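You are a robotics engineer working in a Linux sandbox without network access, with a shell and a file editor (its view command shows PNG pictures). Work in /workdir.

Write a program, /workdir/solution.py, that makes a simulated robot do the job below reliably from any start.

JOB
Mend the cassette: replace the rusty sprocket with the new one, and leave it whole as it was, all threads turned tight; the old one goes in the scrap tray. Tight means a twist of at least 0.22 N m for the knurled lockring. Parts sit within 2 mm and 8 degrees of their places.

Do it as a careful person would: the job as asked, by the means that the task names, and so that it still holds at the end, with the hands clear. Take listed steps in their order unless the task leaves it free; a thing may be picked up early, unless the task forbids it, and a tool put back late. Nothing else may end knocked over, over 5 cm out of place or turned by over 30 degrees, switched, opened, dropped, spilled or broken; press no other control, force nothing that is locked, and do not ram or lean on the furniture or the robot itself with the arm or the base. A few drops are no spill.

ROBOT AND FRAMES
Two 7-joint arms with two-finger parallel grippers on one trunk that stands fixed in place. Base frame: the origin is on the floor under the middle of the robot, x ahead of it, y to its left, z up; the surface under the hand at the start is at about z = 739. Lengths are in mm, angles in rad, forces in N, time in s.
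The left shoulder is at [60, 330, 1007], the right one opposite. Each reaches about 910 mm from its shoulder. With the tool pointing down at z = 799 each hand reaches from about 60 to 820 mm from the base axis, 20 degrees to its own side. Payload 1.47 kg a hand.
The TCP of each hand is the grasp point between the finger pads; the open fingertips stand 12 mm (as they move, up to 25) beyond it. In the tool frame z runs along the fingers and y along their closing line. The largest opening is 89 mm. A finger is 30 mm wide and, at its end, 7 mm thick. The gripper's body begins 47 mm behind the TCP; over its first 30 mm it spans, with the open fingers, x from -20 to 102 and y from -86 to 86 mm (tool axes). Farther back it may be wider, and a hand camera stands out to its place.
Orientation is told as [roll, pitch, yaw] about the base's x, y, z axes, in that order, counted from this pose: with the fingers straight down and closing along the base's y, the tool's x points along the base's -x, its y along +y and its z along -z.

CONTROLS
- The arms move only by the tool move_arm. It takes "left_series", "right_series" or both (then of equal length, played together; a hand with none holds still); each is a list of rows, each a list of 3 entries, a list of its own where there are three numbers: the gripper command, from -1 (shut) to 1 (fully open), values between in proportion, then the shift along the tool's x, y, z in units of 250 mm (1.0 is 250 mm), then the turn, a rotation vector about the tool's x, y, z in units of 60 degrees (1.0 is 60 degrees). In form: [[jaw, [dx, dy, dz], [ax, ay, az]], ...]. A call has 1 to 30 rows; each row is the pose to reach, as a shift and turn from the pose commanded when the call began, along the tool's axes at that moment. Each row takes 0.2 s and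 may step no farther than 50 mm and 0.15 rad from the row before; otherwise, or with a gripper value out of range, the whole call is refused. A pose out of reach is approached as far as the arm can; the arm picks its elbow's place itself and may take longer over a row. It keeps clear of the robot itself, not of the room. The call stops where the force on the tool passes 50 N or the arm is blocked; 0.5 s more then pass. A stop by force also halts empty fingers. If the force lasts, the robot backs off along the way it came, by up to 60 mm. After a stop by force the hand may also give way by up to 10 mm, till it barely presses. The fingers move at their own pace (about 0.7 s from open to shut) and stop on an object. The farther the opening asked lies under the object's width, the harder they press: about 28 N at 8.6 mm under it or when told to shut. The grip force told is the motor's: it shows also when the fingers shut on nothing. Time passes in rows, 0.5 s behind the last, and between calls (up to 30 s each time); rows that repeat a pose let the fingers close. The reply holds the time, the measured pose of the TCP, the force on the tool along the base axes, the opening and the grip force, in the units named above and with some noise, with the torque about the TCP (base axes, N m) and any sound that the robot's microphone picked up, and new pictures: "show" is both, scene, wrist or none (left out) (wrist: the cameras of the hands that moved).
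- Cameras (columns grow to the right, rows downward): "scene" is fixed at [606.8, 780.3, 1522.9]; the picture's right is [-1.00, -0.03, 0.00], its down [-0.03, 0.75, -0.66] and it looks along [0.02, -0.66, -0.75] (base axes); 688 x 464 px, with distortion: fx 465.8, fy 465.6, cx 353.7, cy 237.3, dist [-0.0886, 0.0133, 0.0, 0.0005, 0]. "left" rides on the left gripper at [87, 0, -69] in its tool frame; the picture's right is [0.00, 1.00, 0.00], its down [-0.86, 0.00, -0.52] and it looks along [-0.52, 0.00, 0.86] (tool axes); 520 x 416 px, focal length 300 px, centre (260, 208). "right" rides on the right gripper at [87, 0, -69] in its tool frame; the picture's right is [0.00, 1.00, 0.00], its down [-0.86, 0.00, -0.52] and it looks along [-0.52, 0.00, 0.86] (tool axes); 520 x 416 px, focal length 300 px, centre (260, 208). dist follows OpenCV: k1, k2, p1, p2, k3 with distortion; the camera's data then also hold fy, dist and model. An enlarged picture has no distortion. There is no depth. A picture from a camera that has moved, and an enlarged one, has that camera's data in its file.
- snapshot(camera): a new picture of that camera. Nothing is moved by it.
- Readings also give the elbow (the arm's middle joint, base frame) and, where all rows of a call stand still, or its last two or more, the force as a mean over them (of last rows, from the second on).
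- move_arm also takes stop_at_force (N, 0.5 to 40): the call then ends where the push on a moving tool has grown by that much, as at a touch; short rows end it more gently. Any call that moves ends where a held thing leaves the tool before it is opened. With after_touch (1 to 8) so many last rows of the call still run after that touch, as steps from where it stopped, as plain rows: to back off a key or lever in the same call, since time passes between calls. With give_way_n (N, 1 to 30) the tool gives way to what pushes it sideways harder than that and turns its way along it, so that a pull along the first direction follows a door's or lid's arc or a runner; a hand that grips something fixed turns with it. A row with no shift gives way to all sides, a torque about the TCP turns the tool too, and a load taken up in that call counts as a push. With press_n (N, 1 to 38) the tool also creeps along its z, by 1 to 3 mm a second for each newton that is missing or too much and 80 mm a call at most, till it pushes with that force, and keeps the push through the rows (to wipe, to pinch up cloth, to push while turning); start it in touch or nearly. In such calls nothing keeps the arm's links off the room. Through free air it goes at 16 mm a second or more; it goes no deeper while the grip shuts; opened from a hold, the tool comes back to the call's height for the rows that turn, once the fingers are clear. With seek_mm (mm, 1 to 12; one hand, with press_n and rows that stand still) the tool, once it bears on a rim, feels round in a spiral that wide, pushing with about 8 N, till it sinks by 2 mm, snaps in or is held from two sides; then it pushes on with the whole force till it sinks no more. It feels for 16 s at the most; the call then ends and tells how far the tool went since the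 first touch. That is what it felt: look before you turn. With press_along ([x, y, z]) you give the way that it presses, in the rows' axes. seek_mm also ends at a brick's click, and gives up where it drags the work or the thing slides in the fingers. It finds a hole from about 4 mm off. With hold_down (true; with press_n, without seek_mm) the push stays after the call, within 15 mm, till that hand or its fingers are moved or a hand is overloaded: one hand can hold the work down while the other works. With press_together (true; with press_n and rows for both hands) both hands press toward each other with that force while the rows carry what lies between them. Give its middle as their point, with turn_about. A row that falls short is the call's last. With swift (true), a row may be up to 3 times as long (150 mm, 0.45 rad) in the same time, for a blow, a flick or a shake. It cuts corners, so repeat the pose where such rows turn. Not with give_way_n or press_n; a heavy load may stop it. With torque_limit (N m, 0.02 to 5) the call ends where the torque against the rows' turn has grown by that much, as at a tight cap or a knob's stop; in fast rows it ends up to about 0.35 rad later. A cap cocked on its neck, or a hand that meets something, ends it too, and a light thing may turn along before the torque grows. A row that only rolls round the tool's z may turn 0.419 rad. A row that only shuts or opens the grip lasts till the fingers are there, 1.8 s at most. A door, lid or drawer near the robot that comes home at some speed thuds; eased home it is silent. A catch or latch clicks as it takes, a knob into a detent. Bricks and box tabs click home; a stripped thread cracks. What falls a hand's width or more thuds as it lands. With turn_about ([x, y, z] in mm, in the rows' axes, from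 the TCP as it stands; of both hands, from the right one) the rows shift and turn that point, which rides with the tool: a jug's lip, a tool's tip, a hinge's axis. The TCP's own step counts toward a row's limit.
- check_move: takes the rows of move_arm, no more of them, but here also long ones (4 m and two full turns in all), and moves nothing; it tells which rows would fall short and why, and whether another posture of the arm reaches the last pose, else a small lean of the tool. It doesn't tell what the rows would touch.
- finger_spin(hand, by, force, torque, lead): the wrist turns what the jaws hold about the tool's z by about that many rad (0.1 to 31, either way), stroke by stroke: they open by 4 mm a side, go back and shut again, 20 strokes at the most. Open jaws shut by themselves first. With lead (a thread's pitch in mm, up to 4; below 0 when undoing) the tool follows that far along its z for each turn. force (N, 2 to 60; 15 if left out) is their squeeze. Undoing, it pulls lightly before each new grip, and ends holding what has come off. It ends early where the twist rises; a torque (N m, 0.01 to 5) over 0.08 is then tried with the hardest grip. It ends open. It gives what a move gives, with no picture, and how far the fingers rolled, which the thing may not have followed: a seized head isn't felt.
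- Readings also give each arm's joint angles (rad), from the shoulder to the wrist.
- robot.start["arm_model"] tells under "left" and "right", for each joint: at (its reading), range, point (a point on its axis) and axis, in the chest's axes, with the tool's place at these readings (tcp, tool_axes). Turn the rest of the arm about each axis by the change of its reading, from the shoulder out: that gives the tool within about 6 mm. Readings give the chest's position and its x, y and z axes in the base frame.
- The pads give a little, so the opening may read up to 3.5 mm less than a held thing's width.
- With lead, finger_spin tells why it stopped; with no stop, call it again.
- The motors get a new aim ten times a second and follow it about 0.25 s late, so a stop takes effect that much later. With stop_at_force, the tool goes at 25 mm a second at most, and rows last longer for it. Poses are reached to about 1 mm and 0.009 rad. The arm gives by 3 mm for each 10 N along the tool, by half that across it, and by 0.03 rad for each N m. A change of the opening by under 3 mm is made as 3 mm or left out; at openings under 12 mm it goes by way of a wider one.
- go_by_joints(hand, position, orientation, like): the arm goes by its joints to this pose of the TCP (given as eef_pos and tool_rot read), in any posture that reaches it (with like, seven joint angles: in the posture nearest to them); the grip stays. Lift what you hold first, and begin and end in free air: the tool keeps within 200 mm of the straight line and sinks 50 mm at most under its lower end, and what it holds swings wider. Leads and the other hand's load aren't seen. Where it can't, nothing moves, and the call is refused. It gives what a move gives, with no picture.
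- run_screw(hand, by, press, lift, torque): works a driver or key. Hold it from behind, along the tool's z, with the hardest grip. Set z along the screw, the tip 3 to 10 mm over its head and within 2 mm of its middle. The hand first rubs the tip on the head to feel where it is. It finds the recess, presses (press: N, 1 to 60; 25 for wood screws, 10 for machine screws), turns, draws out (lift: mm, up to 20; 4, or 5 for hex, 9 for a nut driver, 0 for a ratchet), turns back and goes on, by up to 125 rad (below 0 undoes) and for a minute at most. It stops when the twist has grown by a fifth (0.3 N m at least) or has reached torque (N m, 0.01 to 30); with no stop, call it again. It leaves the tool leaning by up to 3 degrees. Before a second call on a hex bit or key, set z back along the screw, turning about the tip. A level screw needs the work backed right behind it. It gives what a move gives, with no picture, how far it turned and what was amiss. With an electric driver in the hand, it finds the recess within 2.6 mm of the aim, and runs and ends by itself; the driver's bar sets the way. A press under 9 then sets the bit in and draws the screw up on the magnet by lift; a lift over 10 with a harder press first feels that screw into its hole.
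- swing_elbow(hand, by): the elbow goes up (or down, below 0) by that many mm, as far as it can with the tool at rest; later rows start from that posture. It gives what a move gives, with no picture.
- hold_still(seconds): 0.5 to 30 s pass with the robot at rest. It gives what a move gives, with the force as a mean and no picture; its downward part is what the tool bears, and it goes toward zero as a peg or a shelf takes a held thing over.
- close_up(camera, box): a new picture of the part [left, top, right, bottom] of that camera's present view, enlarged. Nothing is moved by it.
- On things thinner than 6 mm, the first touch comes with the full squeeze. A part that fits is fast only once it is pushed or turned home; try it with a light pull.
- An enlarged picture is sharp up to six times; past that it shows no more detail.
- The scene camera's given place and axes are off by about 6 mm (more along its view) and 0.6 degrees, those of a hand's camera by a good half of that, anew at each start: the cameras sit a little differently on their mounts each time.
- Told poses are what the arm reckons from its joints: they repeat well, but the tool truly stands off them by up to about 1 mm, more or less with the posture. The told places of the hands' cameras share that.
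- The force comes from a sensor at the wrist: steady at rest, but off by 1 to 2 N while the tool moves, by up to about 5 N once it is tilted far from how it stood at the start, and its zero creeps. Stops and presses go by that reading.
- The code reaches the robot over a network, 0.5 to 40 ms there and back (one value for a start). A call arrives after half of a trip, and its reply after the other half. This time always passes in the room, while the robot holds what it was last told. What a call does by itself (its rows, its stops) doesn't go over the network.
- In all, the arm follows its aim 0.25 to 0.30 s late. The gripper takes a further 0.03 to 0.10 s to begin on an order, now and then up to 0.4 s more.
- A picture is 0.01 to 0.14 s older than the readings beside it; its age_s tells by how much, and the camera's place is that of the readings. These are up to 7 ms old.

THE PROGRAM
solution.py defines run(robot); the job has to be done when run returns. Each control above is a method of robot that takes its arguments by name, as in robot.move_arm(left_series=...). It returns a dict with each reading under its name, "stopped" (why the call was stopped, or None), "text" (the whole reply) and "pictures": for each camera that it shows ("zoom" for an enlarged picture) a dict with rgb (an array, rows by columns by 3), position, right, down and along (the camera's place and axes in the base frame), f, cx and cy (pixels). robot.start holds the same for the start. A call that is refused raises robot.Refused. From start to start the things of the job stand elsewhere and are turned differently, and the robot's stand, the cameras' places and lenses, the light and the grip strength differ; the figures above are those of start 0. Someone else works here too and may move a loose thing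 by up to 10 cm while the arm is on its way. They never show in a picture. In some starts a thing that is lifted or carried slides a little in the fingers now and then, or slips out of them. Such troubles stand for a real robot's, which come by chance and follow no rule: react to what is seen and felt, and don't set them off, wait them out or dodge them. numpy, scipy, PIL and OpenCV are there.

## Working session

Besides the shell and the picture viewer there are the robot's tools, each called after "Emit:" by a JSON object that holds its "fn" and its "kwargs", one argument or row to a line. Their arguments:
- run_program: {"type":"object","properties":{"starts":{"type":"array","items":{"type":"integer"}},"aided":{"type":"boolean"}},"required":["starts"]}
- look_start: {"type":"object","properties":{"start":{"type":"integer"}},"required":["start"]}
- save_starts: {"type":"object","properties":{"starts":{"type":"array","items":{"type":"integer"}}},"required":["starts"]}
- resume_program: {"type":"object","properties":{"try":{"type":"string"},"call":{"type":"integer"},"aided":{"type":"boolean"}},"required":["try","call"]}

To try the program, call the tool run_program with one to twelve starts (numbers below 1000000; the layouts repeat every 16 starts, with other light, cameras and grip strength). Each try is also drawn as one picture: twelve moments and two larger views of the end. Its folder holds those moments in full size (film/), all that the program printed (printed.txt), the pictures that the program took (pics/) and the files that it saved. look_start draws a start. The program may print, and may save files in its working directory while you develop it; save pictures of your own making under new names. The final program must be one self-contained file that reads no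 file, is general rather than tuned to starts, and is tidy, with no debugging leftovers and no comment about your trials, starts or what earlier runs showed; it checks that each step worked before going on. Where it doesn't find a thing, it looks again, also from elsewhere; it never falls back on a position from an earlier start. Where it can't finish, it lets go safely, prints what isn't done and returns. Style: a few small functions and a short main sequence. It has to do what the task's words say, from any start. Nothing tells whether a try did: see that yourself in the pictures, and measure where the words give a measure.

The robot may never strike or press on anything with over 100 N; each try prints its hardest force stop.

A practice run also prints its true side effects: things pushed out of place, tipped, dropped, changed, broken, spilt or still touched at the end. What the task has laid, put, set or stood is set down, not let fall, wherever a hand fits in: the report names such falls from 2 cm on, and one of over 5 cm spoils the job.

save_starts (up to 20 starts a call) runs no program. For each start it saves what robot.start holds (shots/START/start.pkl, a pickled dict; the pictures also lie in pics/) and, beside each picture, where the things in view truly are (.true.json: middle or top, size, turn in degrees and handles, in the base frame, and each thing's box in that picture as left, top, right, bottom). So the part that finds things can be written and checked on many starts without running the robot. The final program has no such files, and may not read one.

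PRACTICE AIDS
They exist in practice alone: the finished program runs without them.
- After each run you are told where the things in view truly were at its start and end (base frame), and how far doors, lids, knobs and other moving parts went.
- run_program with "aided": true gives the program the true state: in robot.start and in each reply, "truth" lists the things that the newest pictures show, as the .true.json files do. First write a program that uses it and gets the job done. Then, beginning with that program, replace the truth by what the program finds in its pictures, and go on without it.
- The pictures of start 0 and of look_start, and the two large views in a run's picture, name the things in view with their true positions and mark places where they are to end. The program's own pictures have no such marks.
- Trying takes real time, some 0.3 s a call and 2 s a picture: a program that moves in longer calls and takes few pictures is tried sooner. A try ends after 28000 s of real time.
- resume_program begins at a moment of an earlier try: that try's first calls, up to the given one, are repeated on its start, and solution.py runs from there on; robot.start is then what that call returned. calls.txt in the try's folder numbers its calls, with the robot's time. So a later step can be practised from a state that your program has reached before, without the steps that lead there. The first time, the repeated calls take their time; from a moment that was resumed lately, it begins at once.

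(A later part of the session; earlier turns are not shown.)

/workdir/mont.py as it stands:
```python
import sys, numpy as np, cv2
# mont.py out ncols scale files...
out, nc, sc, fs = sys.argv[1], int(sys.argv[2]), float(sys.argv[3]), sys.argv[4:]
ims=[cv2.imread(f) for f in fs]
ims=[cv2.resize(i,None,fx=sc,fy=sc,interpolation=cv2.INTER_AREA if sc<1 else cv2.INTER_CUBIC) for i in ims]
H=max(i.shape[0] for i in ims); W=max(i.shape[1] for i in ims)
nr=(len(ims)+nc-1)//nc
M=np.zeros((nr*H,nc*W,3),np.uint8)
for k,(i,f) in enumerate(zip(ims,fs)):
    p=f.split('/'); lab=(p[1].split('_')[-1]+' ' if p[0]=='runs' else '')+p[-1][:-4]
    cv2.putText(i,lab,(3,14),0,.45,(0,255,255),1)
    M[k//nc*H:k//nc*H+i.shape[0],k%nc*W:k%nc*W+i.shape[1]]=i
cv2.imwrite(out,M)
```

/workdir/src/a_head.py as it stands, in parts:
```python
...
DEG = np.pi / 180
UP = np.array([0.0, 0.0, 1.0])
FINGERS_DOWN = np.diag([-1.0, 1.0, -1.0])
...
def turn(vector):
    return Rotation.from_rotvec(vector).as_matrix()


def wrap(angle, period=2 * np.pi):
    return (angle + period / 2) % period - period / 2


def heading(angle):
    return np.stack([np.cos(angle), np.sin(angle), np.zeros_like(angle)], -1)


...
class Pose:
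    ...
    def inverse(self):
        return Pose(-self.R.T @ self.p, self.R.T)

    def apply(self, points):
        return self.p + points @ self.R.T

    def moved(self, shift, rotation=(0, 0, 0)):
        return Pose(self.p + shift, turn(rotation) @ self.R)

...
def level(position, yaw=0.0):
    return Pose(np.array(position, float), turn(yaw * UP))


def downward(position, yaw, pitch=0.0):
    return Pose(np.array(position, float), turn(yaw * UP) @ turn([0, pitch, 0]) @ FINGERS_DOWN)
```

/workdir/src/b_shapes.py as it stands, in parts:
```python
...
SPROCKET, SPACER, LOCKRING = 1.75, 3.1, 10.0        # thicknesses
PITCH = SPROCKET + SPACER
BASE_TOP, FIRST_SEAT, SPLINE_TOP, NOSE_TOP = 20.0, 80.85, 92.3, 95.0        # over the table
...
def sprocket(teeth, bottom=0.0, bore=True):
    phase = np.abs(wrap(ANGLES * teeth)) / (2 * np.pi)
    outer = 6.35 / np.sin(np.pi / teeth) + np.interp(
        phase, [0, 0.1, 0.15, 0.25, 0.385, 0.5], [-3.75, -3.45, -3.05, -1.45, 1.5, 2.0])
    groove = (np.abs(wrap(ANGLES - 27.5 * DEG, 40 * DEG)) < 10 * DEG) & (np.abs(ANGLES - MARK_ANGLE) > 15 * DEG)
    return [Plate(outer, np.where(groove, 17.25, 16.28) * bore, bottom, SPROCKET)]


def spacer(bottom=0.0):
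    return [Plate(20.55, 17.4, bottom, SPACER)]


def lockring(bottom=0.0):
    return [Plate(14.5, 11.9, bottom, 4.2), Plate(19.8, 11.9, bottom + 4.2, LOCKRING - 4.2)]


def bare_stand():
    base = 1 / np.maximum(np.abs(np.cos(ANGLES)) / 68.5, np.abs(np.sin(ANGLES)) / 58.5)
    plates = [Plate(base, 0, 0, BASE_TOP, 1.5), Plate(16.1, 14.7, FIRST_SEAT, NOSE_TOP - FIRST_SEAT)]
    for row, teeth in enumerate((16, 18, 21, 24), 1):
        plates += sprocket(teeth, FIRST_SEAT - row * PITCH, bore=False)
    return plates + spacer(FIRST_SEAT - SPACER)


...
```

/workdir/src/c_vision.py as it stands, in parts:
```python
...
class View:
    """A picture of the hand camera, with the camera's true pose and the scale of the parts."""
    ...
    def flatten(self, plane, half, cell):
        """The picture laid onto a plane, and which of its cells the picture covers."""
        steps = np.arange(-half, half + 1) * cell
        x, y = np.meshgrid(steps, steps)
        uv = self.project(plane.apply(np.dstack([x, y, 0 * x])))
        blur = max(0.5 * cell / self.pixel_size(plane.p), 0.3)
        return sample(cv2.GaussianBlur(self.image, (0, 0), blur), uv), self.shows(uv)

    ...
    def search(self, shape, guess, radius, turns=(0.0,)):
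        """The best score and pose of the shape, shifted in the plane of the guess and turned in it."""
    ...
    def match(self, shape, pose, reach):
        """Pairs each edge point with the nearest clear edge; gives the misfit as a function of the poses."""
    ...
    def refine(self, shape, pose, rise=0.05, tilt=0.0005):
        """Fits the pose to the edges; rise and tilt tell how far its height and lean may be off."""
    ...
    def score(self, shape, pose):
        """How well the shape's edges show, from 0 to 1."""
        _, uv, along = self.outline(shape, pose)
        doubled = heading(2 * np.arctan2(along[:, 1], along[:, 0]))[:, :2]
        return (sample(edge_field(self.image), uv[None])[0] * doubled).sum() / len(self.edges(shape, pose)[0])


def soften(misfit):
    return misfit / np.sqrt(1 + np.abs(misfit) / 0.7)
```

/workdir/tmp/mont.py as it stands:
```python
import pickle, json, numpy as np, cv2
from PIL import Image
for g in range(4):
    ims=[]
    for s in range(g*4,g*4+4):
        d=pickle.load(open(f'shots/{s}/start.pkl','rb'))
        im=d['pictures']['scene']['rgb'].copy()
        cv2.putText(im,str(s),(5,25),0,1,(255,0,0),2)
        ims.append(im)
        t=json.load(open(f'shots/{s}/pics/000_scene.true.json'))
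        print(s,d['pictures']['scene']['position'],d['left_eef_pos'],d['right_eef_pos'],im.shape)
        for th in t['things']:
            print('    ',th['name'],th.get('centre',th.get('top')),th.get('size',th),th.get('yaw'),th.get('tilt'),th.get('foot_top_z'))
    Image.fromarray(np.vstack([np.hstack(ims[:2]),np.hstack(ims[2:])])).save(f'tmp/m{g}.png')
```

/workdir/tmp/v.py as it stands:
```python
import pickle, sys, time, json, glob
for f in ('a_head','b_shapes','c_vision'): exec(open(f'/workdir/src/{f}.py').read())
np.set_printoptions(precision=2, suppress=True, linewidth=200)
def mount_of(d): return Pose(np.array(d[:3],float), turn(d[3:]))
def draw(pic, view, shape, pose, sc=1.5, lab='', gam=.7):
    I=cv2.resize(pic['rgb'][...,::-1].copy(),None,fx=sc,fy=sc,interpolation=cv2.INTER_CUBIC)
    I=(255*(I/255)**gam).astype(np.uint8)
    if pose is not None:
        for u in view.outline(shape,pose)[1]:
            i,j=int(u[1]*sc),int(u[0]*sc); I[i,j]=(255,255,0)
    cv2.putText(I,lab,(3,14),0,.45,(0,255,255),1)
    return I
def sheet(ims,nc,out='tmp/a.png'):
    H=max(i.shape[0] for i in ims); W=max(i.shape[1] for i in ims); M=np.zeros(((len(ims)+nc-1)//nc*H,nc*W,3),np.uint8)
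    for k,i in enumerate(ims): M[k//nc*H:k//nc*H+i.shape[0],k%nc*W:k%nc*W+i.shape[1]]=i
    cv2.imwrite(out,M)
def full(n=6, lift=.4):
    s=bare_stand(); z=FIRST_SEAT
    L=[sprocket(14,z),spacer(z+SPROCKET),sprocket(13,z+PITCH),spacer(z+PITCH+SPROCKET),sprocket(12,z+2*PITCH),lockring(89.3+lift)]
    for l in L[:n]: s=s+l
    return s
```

View /workdir/tmp/a.png

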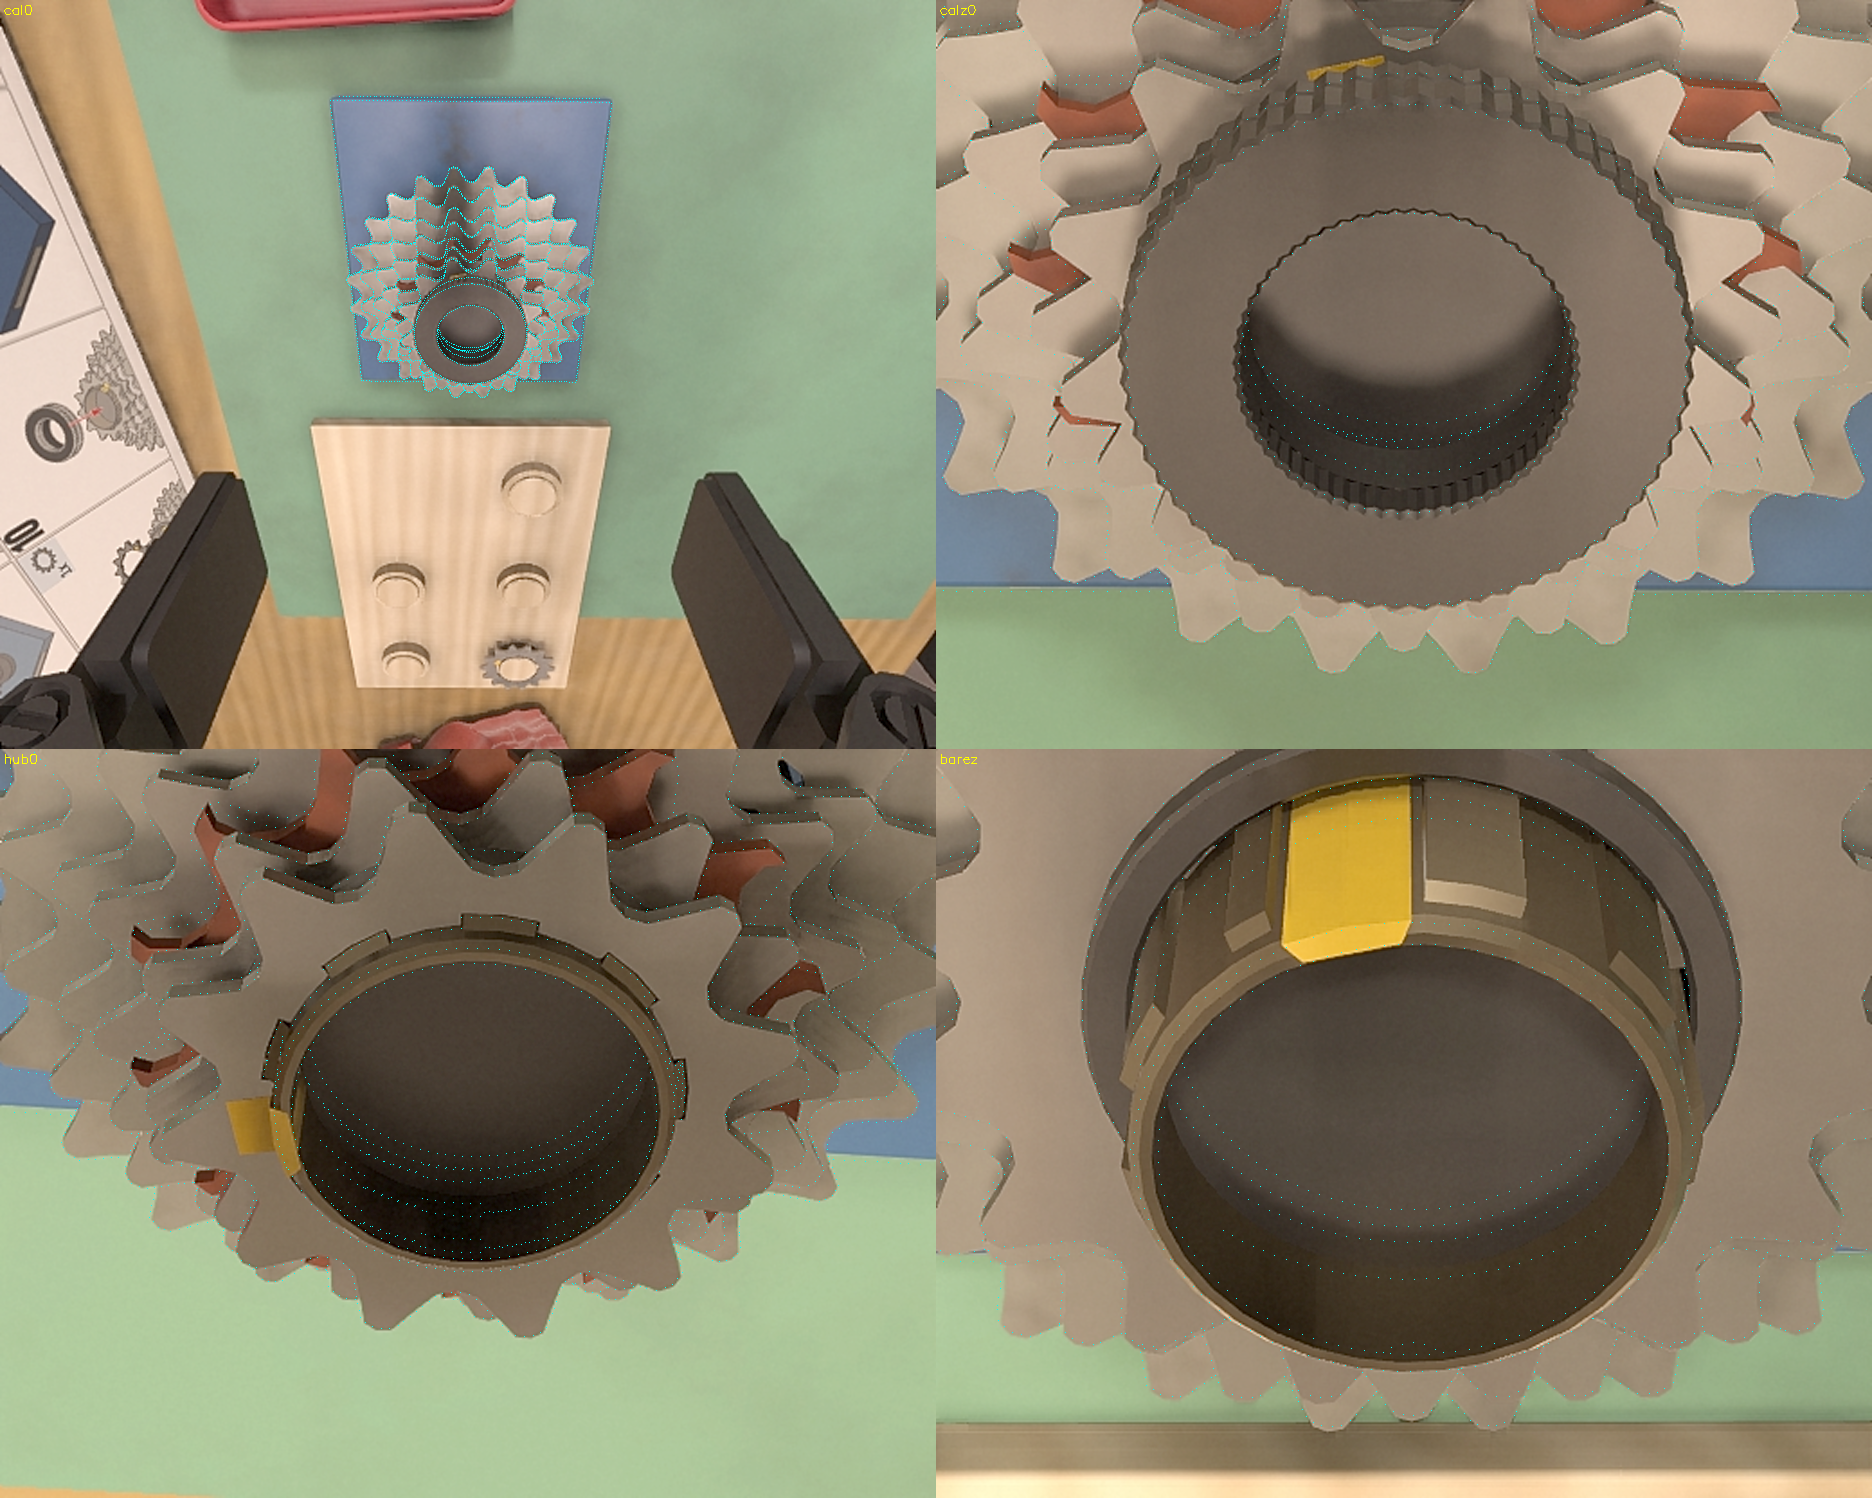

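```bash
cd /workdir && cat >> src/c_vision.py <<'EOF'
def find_rectangle(view, z, colour, shortest, longest):
    """The pose (x along the long side) of the squarest patch of this colour at this height, or None."""
    plane, half, cell = level((*view.camera.p[:2], z)), 330, 1.5
    flat, covered = view.flatten(plane, half, cell)
    strength = (flat @ colour) * covered
    best, found = 0.86, None
    for threshold in np.arange(0.15, 1.3, 0.05):
        mask = cv2.morphologyEx(np.uint8(strength > threshold), cv2.MORPH_OPEN, np.ones((3, 3)))
        for contour in cv2.findContours(mask, cv2.RETR_EXTERNAL, cv2.CHAIN_APPROX_SIMPLE)[0]:
            (i, j), (a, b), angle = cv2.minAreaRect(contour)
            if shortest < min(a, b) * cell and max(a, b) * cell < longest and cv2.contourArea(contour) > 0.4 * a * b:
                squareness = cv2.contourArea(cv2.convexHull(contour)) / (a * b)
                if squareness > best:
                    best = squareness
                    found = plane @ level(((i - half) * cell, (j - half) * cell, 0), (angle + 90 * (b > a)) * DEG)
    return found


EOF
cat > src/d_arm.py <<'EOF'
# ---------------------------------------------------------------- arm

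def tip_length(opening):
    """How far the fingertips stand beyond the TCP; they swing forward as they shut."""
    return np.sqrt(55 ** 2 - (opening / 2 - 9) ** 2) - 30.04


class Arm:
    """One arm with its camera, moved in the base frame."""

    def __init__(self, robot, side):
        self.robot, self.side = robot, side
        self.read(robot.hold_still(seconds=0.5))
        self.aim, self.opening = self.pose, 89
        self.mount, self.scale = level((0, 0, 0)), 1.0

    def read(self, reply):
        position, rpy, self.width, self.force, self.torque = (
            np.array(reply[f"{self.side}_{name}"], float)
            for name in ("eef_pos", "tool_rot", "width", "wrist_force", "torque"))
        self.pose = Pose(position, Rotation.from_euler("xyz", rpy).as_matrix() @ FINGERS_DOWN)
        self.reply = reply  #dbg

    def move(self, goal, step=45, swing=0.14, rest=0, **options):
        """Moves the tool straight to the goal; tells whether it got there without a stop."""
        while True:
            way = self.aim.inverse() @ goal
            rotation = Rotation.from_matrix(way.R).as_rotvec()
            count = int(max(np.linalg.norm(way.p) / step, np.linalg.norm(rotation) / swing)) + 1
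            shares = np.minimum(np.arange(1, count + rest + 1) / count, 1)[:30]
            rows = [[self.opening / 44.5 - 1, list(way.p * share / 250), list(rotation * share / (60 * DEG))]
                    for share in shares]
            reply = self.robot.move_arm(**{f"{self.side}_series": rows}, **options)
            self.read(reply)
            note(self, options)  #dbg
            if reply["stopped"] or "out of reach" in reply["text"]:
                self.aim = self.pose
                return False
            self.aim = self.aim @ Pose(way.p * shares[-1], turn(rotation * shares[-1]))
            if shares[-1] == 1:
                return True

    def lift(self, height, **options):
        return self.move(self.aim.moved(height * UP), **options)

    def set_opening(self, opening):
        self.opening = min(float(opening), 89)
        self.move(self.aim)

    def settle(self, goal, tolerance=(0.3, 0.3, 0.5)):
        """Goes to the goal and corrects what the readings show to be left."""
        self.move(goal, step=25, rest=2)
        for gain in (0.9, 0.6, 0.8, 0.5, 0.7, 0.4, 0.6):
            shift, rotation = goal.p - self.pose.p, Rotation.from_matrix(goal.R @ self.pose.R.T).as_rotvec()
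            if np.all(np.abs(shift) <= tolerance) and np.abs(rotation).max() < 0.4 * DEG:
                break
            self.move(self.aim.moved(gain * shift, gain * rotation), rest=1)
        log('   settle', gain, goal.p - self.pose.p, rotation / DEG)  #dbg

    def touch_down(self, depth, force=3, step=0.7):
        """Sinks until the tool meets something; tells whether it did."""
        return not self.lift(-depth, step=step, stop_at_force=force)

    def view(self, target=None, size=0):
        """A picture, enlarged to this half size round the target where one is given."""
        picture = self.robot.snapshot(camera=self.side)["pictures"][self.side] if target is None else \
            self.robot.close_up(camera=self.side, box=self.box(target, size))["pictures"]["zoom"]
        keep(self, picture)  #dbg
        return View(picture, self.mount, self.scale)

    def box(self, target, size):
        x, y, z = (self.pose @ HAND_CAMERA @ self.mount).inverse().apply(target)
        half = np.clip(size * 300 / z / 208, 1 / 6, 1) * PICTURE_CENTRE
        middle = np.clip(PICTURE_CENTRE + 300 / z * np.array([x, y]), half, 2 * PICTURE_CENTRE - half)
        return [int(round(value)) for value in (*(middle - half), *(middle + half))]


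PICTURE_CENTRE = np.array([260, 208])
HAND_CAMERA = Pose(np.array([87.0, 0, -69]), np.array([[0, -0.856, -0.517], [1, 0, 0], [0, -0.517, 0.856]]))


EOF
cat > src/z_dbg.py <<'EOF'
import pickle, time
np.set_printoptions(precision=2, suppress=True, linewidth=200)
LOG = open('log.txt', 'w'); COUNT = [0]
def log(*a):
    print(*[round(float(x), 2) if isinstance(x, (float, np.floating)) else x for x in a], file=LOG, flush=True)
def note(a, options):
    r = a.reply
    ex = [l for l in r['text'].split('\n') if not l.startswith(('left_', 'right_', 'chest', 'time')) and 'mean' not in l and 'allow' not in l and l.strip()]
    log(f"      t={r['time']:.1f}", a.pose.p, f"yaw={a.pose.yaw/DEG:.1f} w={a.width}", a.force, f"Tz={a.torque[2]}", options or '', r['stopped'] or '', ' | '.join(ex)[:200])
def keep(a, picture):
    COUNT[0] += 1
    pickle.dump(dict(pic=picture, tool=(a.pose.p, a.pose.R), width=a.width, mount=(a.mount.p, a.mount.R), scale=a.scale), open(f'v{COUNT[0]:03d}.pkl', 'wb'))
    log('   picture', COUNT[0])
EOF
cat > src/x_survey.py <<'EOF'
BLUE, RED = np.array([-0.3, -0.7, 1.0]), np.array([1.0, -1.0, 0.0])
def full(n=6, lift=.4):
    s=bare_stand(); z=FIRST_SEAT
    L=[sprocket(14,z,False),spacer(z+SPROCKET),sprocket(13,z+PITCH,False),spacer(z+PITCH+SPROCKET),sprocket(12,z+2*PITCH,False),lockring(89.3+lift)]
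    for l in L[:n]: s=s+l
    return s
def feel(arm, depth):
    arm.touch_down(depth); a = arm.pose.p[2] - tip_length(arm.width); arm.lift(-1, rest=2)
    z = arm.pose.p[2] - tip_length(arm.width); log('felt', a, z, arm.force); return z
def run(robot):
    right = Arm(robot, 'right'); right.move(downward((300, -400, 1100), right.pose.yaw))
    arm = Arm(robot, 'left')
    arm.move(downward((540, 200, 1100), 10 * DEG), rest=2)
    v = arm.view()
    stand = find_rectangle(v, 759, BLUE, 95, 160); tray = find_rectangle(v, 765, RED, 90, 180)
    print('coarse', stand.p, round(stand.yaw / DEG), tray and tray.p)
    stand = stand.moved(-20 * UP); shape = full(); out = []
    for i, (dx, dy, dz, yaw) in enumerate([(-40, 50, 200, 100), (-10, 30, 150, 95), (-35, 0, 170, 10), (-100, 0, 165, 180), (-50, -20, 165, 265), (-70, 40, 260, 130)]):
        if yaw == 130: arm.move(downward(stand.p + (dx, dy, dz), 200 * DEG))
        arm.move(downward(stand.p + (dx, dy, dz), yaw * DEG), rest=3)
        v = arm.view(stand.p + 60 * UP, 70)
        if i == 0:
            s, stand = max((v.search(shape, stand.moved(z * UP), 20, np.add.outer([0, 180], [-4, -2, 0, 2, 4]).ravel() * DEG) for z in range(-24, 25, 6)), key=lambda r: r[0])
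            p = stand = v.refine(shape, stand, rise=10)
        else:
            s, p = max((v.search(shape, stand.moved(z * UP), 20) for z in range(-9, 10, 3)), key=lambda r: r[0]); p = v.refine(shape, p, rise=10)
        log('view', s, p.p, p.yaw / DEG, v.score(shape, p)); out.append((v, v.match(shape, p, .5)))
    def res(x):
        return np.concatenate([soften(m(stand.moved(x[:3], x[3] * DEG * UP), v.told @ Pose(x[4:7], turn(x[7:10] * DEG)), 1 + x[10] / 100)) for v, m in out] + [x[4:7], x[7:10] * 8])
    x = least_squares(res, np.zeros(11)).x
    stand = stand.moved(x[:3], x[3] * DEG * UP); arm.mount = Pose(x[4:7], turn(x[7:10] * DEG)); k = arm.scale = 1 + x[10] / 100
    print('stand', stand.p, round(stand.yaw / DEG, 2), x[4:], np.abs(res(x)).mean().round(2))
    yaw = 90 * DEG + wrap(stand.yaw - 90 * DEG, 22.5 * DEG)
    arm.opening = 26 * k
    arm.move(downward(stand.p + 140 * UP, yaw)); arm.settle(downward(stand.p + (100 * k + 33) * UP, yaw)); z1 = feel(arm, 18)
    arm.lift(4); arm.set_opening(44 * k); z2 = feel(arm, 18); arm.lift(3.5); arm.set_opening(0); w = arm.width; arm.set_opening(50)
    arm.move(downward(stand.p + 145 * UP, yaw)); arm.set_opening(89)
    new = stand.apply(np.array([-338, -40, 17]) * k)
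    arm.move(downward(new + 45 * heading(115 * DEG) + 125 * UP, 115 * DEG), rest=2); arm.view(); arm.lift(-60, rest=2); arm.view(new, 40); arm.lift(60)
    P = stand.p + (-160, 0, 0); arm.opening = 44
    arm.move(downward(P + 145 * UP, yaw)); arm.move(downward(P + 34 * UP, yaw), rest=1); z3 = feel(arm, 20); arm.lift(100)
    print('touch', np.round([z1, z2, z3], 2), 'rel', np.round([(z1 - z3) / k, (z2 - z3) / k, z3 - stand.p[2], w / k], 2))
    pickle.dump(dict(x=x, stand=(stand.p, stand.R), z=(z1, z2, z3), w=w), open('cal.pkl', 'wb'))
EOF
cat src/a_head.py src/b_shapes.py src/c_vision.py src/d_arm.py src/z_dbg.py src/x_survey.py > solution.py; python3 -c "import ast;ast.parse(open('/workdir/solution.py').read())"
```

```text
(no output)
```

Emit:
{"fn": "run_program", "kwargs": {
  "starts": [0,5],
  "aided": true
}}

```text
start 0: the program ran to its end; ended at 81 s after 44 calls; force stops 0; side effects: none; picture: runs/015_start0/film.png
truly, at the start (base frame, mm): riveted sprocket cluster middle [734.0, 104.0, 805.0], turned -101.0 degrees; sixteen tooth sprocket middle [734.0, 104.0, 813.0], turned -101.0 degrees; new sprocket middle [759.0, 444.0, 756.0], turned -51.0 degrees; thirteen tooth sprocket middle [734.0, 104.0, 822.0], turned -101.0 degrees; twelve tooth sprocket middle [734.0, 104.0, 827.0], turned -101.0 degrees; knurled lockring middle [734.0, 104.0, 831.0], turned -54.0 degrees; rusty sprocket middle [734.0, 104.0, 817.0], turned -101.0 degrees; scrap top [658.0, -85.0, 743.0], turned -103.0 degrees; scrap tray middle [658.0, -85.0, 754.0], turned -103.0 degrees
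truly, at the end (base frame, mm): riveted sprocket cluster middle [734.0, 104.0, 805.0], turned -101.0 degrees; sixteen tooth sprocket middle [734.0, 104.0, 813.0], turned -101.0 degrees; new sprocket middle [759.0, 444.0, 756.0], turned -51.0 degrees; thirteen tooth sprocket middle [734.0, 104.0, 822.0], turned -101.0 degrees; twelve tooth sprocket middle [734.0, 104.0, 827.0], turned -101.0 degrees; knurled lockring middle [734.0, 104.0, 831.0], turned -56.0 degrees; rusty sprocket middle [734.0, 104.0, 817.0], turned -101.0 degrees; scrap top [658.0, -85.0, 743.0], turned -103.0 degrees; cassette stand middle [734.0, 104.0, 785.0], turned -101.0 degrees; scrap tray middle [658.0, -85.0, 754.0], turned -103.0 degrees; sprocket board middle [787.0, 343.0, 748.0], turned -101.0 degrees; cassette leaflet middle [959.0, 60.0, 871.0], turned -105.0 degrees
coarse [727.93 106.16 759.  ] 79 [658.35 -79.92 765.  ]
stand [734.71 104.75 744.2 ] -101.49 [ 3.64  4.45 -0.77  0.09 -0.43  0.52 -4.9 ] 2.2
touch [835.65 827.85 739.14] rel [101.48  93.29  -5.06  40.38]

start 5: the program crashed; ended at 6 s after 5 calls; force stops 0; side effects: none; picture: runs/015_start5/film.png
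truly, at the start (base frame, mm): riveted sprocket cluster middle [681.0, 86.0, 811.0], turned -82.0 degrees; sixteen tooth sprocket middle [681.0, 86.0, 820.0], turned -82.0 degrees; new sprocket middle [594.0, 415.0, 761.0], turned -32.0 degrees; thirteen tooth sprocket middle [681.0, 86.0, 829.0], turned -82.0 degrees; spacer ring middle [681.0, 86.0, 832.0], turned -82.0 degrees; twelve tooth sprocket middle [681.0, 86.0, 834.0], turned -82.0 degrees; knurled lockring middle [681.0, 86.0, 838.0], turned -114.0 degrees; rusty sprocket middle [681.0, 86.0, 824.0], turned -82.0 degrees; scrap top [749.0, -67.0, 746.0], turned -79.0 degrees; sprocket board middle [652.0, 329.0, 753.0], turned -82.0 degrees; cassette stand middle [681.0, 86.0, 790.0], turned -82.0 degrees
truly, at the end (base frame, mm): riveted sprocket cluster middle [681.0, 86.0, 811.0], turned -82.0 degrees; sixteen tooth sprocket middle [681.0, 86.0, 820.0], turned -82.0 degrees; new sprocket middle [594.0, 415.0, 761.0], turned -32.0 degrees; thirteen tooth sprocket middle [681.0, 86.0, 829.0], turned -82.0 degrees; spacer ring middle [681.0, 86.0, 832.0], turned -82.0 degrees; twelve tooth sprocket middle [681.0, 86.0, 834.0], turned -82.0 degrees; knurled lockring middle [681.0, 86.0, 838.0], turned -114.0 degrees; rusty sprocket middle [681.0, 86.0, 824.0], turned -82.0 degrees; scrap top [749.0, -67.0, 746.0], turned -79.0 degrees; cassette stand middle [681.0, 86.0, 790.0], turned -82.0 degrees; sprocket board middle [652.0, 329.0, 753.0], turned -82.0 degrees
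Traceback (most recent call last):
  File "solution.py", line 386, in run
    print('coarse', stand.p, round(stand.yaw / DEG), tray and tray.p)
                    ^^^^^^^
AttributeError: 'NoneType' object has no attribute 'p'
```

```bash
cd /workdir && cat runs/015_start0/log.txt | cut -c1-220; python3 mont.py tmp/a.png 4 0.8 runs/015_start0/pics/*.png runs/015_start5/pics/*.png; ls runs/015_start0/pics
```

```text
      t=3.8 [ 300.7 -399.2 1100.2] yaw=0.0 w=88.8 [-0.1 -0.2  0.1] Tz=0.0   
      t=6.6 [ 540.1  199.6 1100. ] yaw=10.0 w=88.8 [ 0.1 -0.1  0.2] Tz=0.01   
   picture 1
      t=10.2 [687.8 155.6 939. ] yaw=100.0 w=88.8 [0.  0.  0.2] Tz=0.0   
   picture 2
view 0.46 [739.73 104.41 727.21] -100.8 0.54
      t=15.3 [729.5 134.  877.7] yaw=95.2 w=88.8 [0. 0. 0.] Tz=0.01   
   picture 3
view 0.55 [737.73 104.52 730.91] -100.84 0.56
      t=19.6 [704.8 104.4 897. ] yaw=9.9 w=88.8 [0.2 0.2 0.1] Tz=0.0   
   picture 4
view 0.53 [737.38 102.83 730.35] -100.89 0.52
      t=26.1 [639.8 104.7 891.9] yaw=179.8 w=88.8 [0.1 0.1 0.2] Tz=-0.01   
   picture 5
view 0.32 [738.87 108.56 730.17] -100.78 0.29
      t=30.3 [689.5  84.6 891.9] yaw=-95.1 w=88.8 [-0.1  0.2  0.2] Tz=0.0   
   picture 6
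view 0.51 [734.21 105.45 730.5 ] -100.81 0.57
      t=33.5 [669.7 144.5 986.8] yaw=-160.0 w=88.8 [0.2 0.5 0. ] Tz=0.01   
      t=36.5 [670.3 144.2 987.8] yaw=130.2 w=88.8 [0.3 0.3 0.2] Tz=0.0   
   picture 7
view 0.54 [739.38 106.09 724.42] -100.75 0.53
      t=39.1 [734.5 105.1 883.4] yaw=100.9 w=24.8 [-0.3  0.5  0.7] Tz=0.0   
      t=40.3 [734.4 104.9 871.7] yaw=101.0 w=24.8 [0.  0.3 0.2] Tz=0.0   
      t=41.2 [735.4 104.4 873.2] yaw=101.0 w=24.8 [0.2 0.2 0.2] Tz=0.0   
      t=42.2 [734.4 104.5 872.3] yaw=101.0 w=24.8 [0.3 0.1 0.1] Tz=0.01   
      t=43.2 [734.8 104.9 872.6] yaw=101.0 w=24.8 [0.3 0.2 0.1] Tz=0.01   
   settle 0.5 [-0.09 -0.15 -0.31] [-0.39 -0.08 -0.  ]
      t=47.9 [734.9 104.6 860.6] yaw=101.0 w=24.8 [-0.1  0.2  0.6] Tz=0.01 {'stop_at_force': 3} stopped in row 21 (left hand): the force on the tool changed by as much as was asked; the commanded pose now lies on the row
      t=49.1 [734.9 104.6 860.5] yaw=101.0 w=24.8 [-0.2  0.4  2.4] Tz=0.01   
felt 835.75 835.65 [-0.2  0.4  2.4]
      t=49.8 [734.5 104.9 862.9] yaw=101.0 w=24.8 [0.1 0.3 0.1] Tz=0.0   
      t=50.8 [734.4 105.  863.1] yaw=101.0 w=41.9 [0.3 0.  0.2] Tz=0.0   
      t=55.9 [734.6 104.9 851.5] yaw=101.0 w=41.9 [0.  0.1 1.1] Tz=0.0 {'stop_at_force': 3} stopped in row 23 (left hand): the force on the tool changed by as much as was asked; the commanded pose now lies on the row's l
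      t=57.0 [734.6 104.9 851.5] yaw=101.0 w=41.9 [ 0.4 -0.1  2.2] Tz=0.01   
felt 827.85 827.85 [ 0.4 -0.1  2.2]
      t=57.8 [734.4 104.8 853.1] yaw=101.0 w=41.9 [0.3 0.  0.2] Tz=0.0   
      t=59.3 [734.4 104.8 853.6] yaw=100.9 w=38.4 [ 1.8 -0.3  0.3] Tz=-0.01   
      t=60.2 [734.4 104.9 853.6] yaw=100.9 w=50.4 [0.1 0.2 0.2] Tz=0.0   
      t=61.0 [734.4 104.  888.8] yaw=100.9 w=50.4 [ 0.2 -0.2 -0.2] Tz=0.0   
      t=62.2 [734.8 105.1 889.3] yaw=100.9 w=88.8 [0.1 0.1 0. ] Tz=0.01   
      t=65.0 [742.8 468.  884.4] yaw=114.8 w=88.8 [ 0.2  0.  -0.1] Tz=0.0   
   picture 8
      t=66.4 [742.6 467.9 824.7] yaw=114.8 w=88.8 [ 0.  -0.1  0. ] Tz=0.0   
   picture 9
      t=67.4 [742.4 467.9 884. ] yaw=114.9 w=88.8 [ 0.1  0.  -0.2] Tz=0.0   
      t=70.5 [575.8 105.7 890. ] yaw=101.1 w=43.5 [ 0.1  0.  -0.1] Tz=0.0   
      t=72.7 [574.6 104.1 778.9] yaw=101.0 w=43.5 [ 0.   0.3 -0.2] Tz=0.01   
      t=78.7 [574.8 104.2 762.7] yaw=101.0 w=43.5 [-0.4  0.1  0.8] Tz=-0.01 {'stop_at_force': 3} stopped in row 27 (left hand): the force on the tool changed by as much as was asked; the commanded pose now lies on the ro
      t=79.8 [574.9 104.2 762.6] yaw=101.0 w=43.5 [-0.3  0.1  2.6] Tz=0.01   
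felt 739.24 739.14 [-0.3  0.1  2.6]
      t=81.0 [574.7 104.  861.7] yaw=101.0 w=43.5 [ 0.2  0.  -0.3] Tz=-0.01   
000_left.json
000_left.png
000_right.json
000_right.png
000_scene.json
000_scene.png
006_left.json
006_left.png
008_zoom.json
008_zoom.png
011_zoom.json
011_zoom.png
013_zoom.json
013_zoom.png
016_zoom.json
016_zoom.png
018_zoom.json
018_zoom.png
022_zoom.json
022_zoom.png
044_left.json
044_left.png
047_zoom.json
047_zoom.png
```

View /workdir/tmp/a.png

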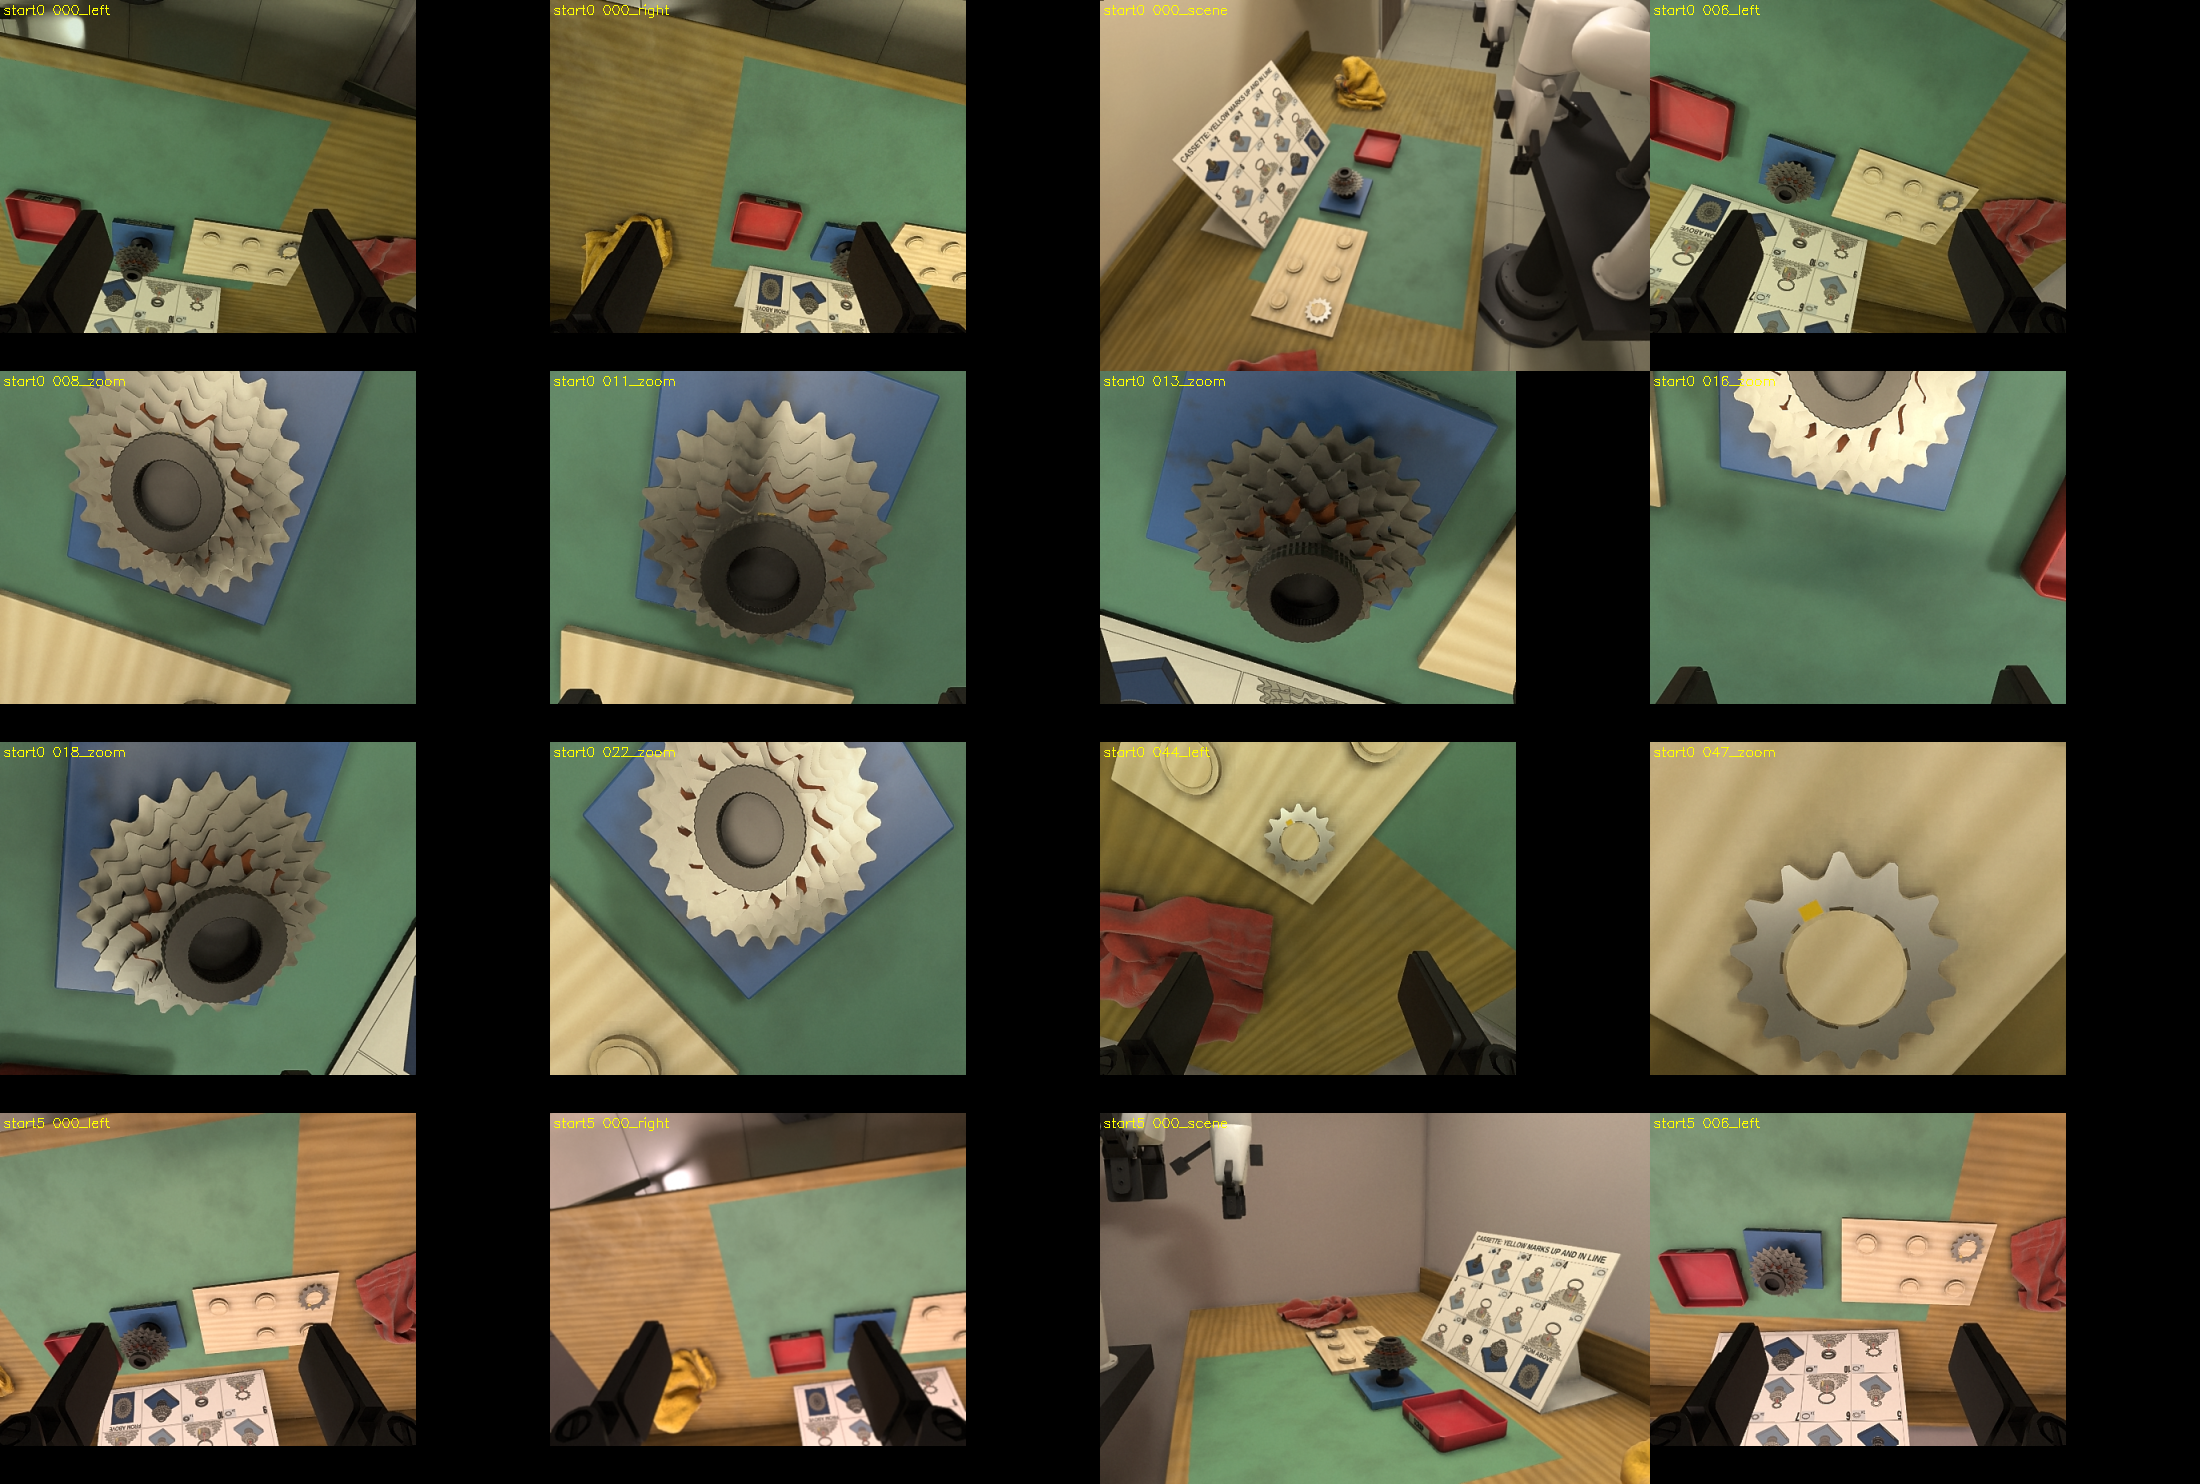

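```bash
cd /workdir && cat >> tmp/v.py <<'EOF'
def load(run,i):
    d=pickle.load(open(f'{run}/v{i:03d}.pkl','rb')); d['view']=View(d['pic'],Pose(*d['mount']),d['scale']); d['tool']=Pose(*d['tool']); return d
EOF
cat > tmp/t2.py <<'EOF'
exec(open('tmp/v.py').read())
run='runs/015_start0'; shape=full(); stand=level([738,104.5,730],-100.8*DEG); out=[]; ims=[]
for i in range(2,8):
    d=load(run,i); v=d['view']
    s, p = max((v.search(shape, stand.moved(z * UP), 20) for z in range(-9, 10, 3)), key=lambda r: r[0]); p = v.refine(shape, p, rise=10,tilt=.02)
    m=v.match(shape,p,.5); print(p.p,Rotation.from_matrix(p.R).as_euler('xyz',degrees=True),np.abs(m(p)).mean(), (d['tool'].inverse()@v.told).p, d['pic'].get('age_s'), v.f, np.linalg.det(v.told.R)); out.append((v,m))
    ims.append(draw(d['pic'],v,shape,p,1.2))
def res(x,sp=0):
    r=[soften(m(stand.moved(x[:3], x[3] * DEG * UP), v.told @ Pose(x[4:7], turn(x[7:10] * DEG)), 1 + x[10] / 100)) for v, m in out] + [x[4:7], x[7:10] * 8]
    return r if sp else np.concatenate(r)
r=least_squares(res,np.zeros(11)); print(r.x,r.nfev,r.status,[np.abs(a).mean().round(2) for a in res(r.x,1)])
sheet(ims,3)
EOF
python3 tmp/t2.py
```

```text
[739.64 104.11 727.55] [  -0.16   -0.28 -100.77] 0.401724489348426 [ 86.23  -1.48 -68.66] 0.049 576.8 1.000084864634
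[737.65 104.11 730.92] [   0.     -0.33 -100.82] 0.3864542725858575 [ 86.38  -1.7  -68.75] 0.052 492.9 0.9999657692579998
[736.66 102.79 730.24] [  -0.51   -0.15 -100.87] 0.38060123119905453 [ 86.55  -1.6  -68.84] 0.028 638.3 1.000012337894
[739.18 108.74 730.59] [   0.31    0.32 -100.87] 0.30901630286105325 [ 86.57  -1.45 -68.85] 0.027 422.4 0.9999552942400001
[734.   105.93 730.3 ] [  -0.23    0.33 -100.78] 0.40355738955116516 [ 86.35  -1.1  -68.7 ] 0.036 537.1 0.999973600452
[739.1  105.64 724.5 ] [  -0.18   -0.4  -100.76] 0.3484985668287549 [ 86.52  -1.29 -68.58] 0.027 700.0 0.9999903232749999
[-3.25  0.19 14.34 -0.78  3.71  4.36 -1.25  0.01 -0.48  0.62 -4.76] 13 2 [np.float64(0.32), np.float64(0.3), np.float64(0.33), np.float64(0.35), np.float64(0.32), np.float64(0.31), np.float64(3.11), np.float64(2.94)]
```

```bash
cd /workdir && cat > tmp/t3.py <<'EOF'
import json,glob,numpy as np
np.set_printoptions(precision=0,suppress=True,linewidth=200)
import pickle
for s in range(16):
    T={}
    for f in glob.glob(f'shots/{s}/pics/*.true.json'):
        for t in json.load(open(f))['things']: T[t['name']]=t
    st=T.get('cassette stand',T['riveted sprocket cluster']); y=np.radians(st['yaw']); R=np.array([[np.cos(y),np.sin(y)],[-np.sin(y),np.cos(y)]]); c=np.array(st['centre'][:2])
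    S=pickle.load(open(f'shots/{s}/start.pkl','rb'))
    rel=lambda n: R@(np.array(T[n].get('centre',T[n].get('top'))[:2])-c) if n in T else None
    print(s,c,st['yaw'],'new',rel('new sprocket'),'tray',rel('scrap'),T['scrap']['yaw']-st['yaw'],np.array(S['left_eef_pos']),np.round(S['left_tool_rot'],1),np.array(S['right_eef_pos']))
EOF
python3 tmp/t3.py
```

```text
0 [734. 104.] -101.0 new [-339.  -40.] tray [200. -39.] -2.0 [ 386.  256. 1062.] [0. 0. 0.] [ 377. -102. 1070.]
1 [694.  75.] -99.0 new [-329.  -37.] tray [247. -18.] -24.0 [ 461.  185. 1039.] [0. 0. 0.] [ 430. -173. 1047.]
2 [667. 125.] -98.0 new [-331.  -37.] tray [244.   3.] 1.0 [ 374.  272. 1099.] [0. 0. 0.] [ 444. -128.  990.]
3 [687.  69.] -101.0 new [-340.  -37.] tray [178.  17.] -26.0 [448. 671. 990.] [0. 0. 0.] [ 422. -188. 1040.]
4 [635. 166.] -81.0 new [-340.  -45.] tray [207. -40.] 21.0 [ 435.  310. 1000.] [-0.  0.  0.] [ 461.  -43. 1040.]
5 [681.  86.] -82.0 new [-338.  -40.] tray [161.  46.] 3.0 [ 413.  209. 1072.] [0. 0. 0.] [ 353. -170. 1115.]
6 [646. 105.] -83.0 new [-328.  -43.] tray [185. -15.] -26.0 [ 377.  269. 1079.] [0. 0. 0.] [ 454.  -87. 1018.]
7 [713.  83.] -96.0 new [-337.  -38.] tray [178. -25.] -19.0 [ 372.  122. 1130.] [0. 0. 0.] [ 353. -169. 1110.]
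8 [709. 121.] -78.0 new [-331.  -37.] tray [221.  -1.] 29.0 [ 398.  237. 1073.] [0. 0. 0.] [ 449. -113. 1031.]
9 [590. 284.] -81.0 new [-337.  -42.] tray [249. -15.] 29.0 [ 440.  414. 1036.] [0. 0. 0.] [ 504.  -70. 1034.]
10 [629. 133.] -85.0 new [-334.  -42.] tray [193.  -2.] 23.0 [ 451.  287. 1043.] [0. 0. 0.] [ 497.  -90. 1061.]
11 [721.  91.] -94.0 new [-334.  -39.] tray [172.  -9.] -2.0 [ 358.  159. 1093.] [ 0.  0. -0.] [ 447. -121. 1025.]
12 [689. 109.] -84.0 new [-337.  -44.] tray [183. -30.] 8.0 [470. 253. 983.] [0. 0. 0.] [ 438. -148. 1028.]
13 [664.  94.] -81.0 new [-339.  -45.] tray [198.  22.] -10.0 [ 358.  159. 1092.] [0. 0. 0.] [ 442. -136. 1031.]
14 [586. 100.] -87.0 new [-333.  -39.] tray [221. -40.] -11.0 [ 473.  249. 1003.] [0. 0. 0.] [ 432. -167. 1011.]
15 [645. 159.] -77.0 new [-331.  -44.] tray [245.  20.] 15.0 [ 513.  404. 1039.] [0. 0. 0.] [ 386.  -66. 1078.]
```

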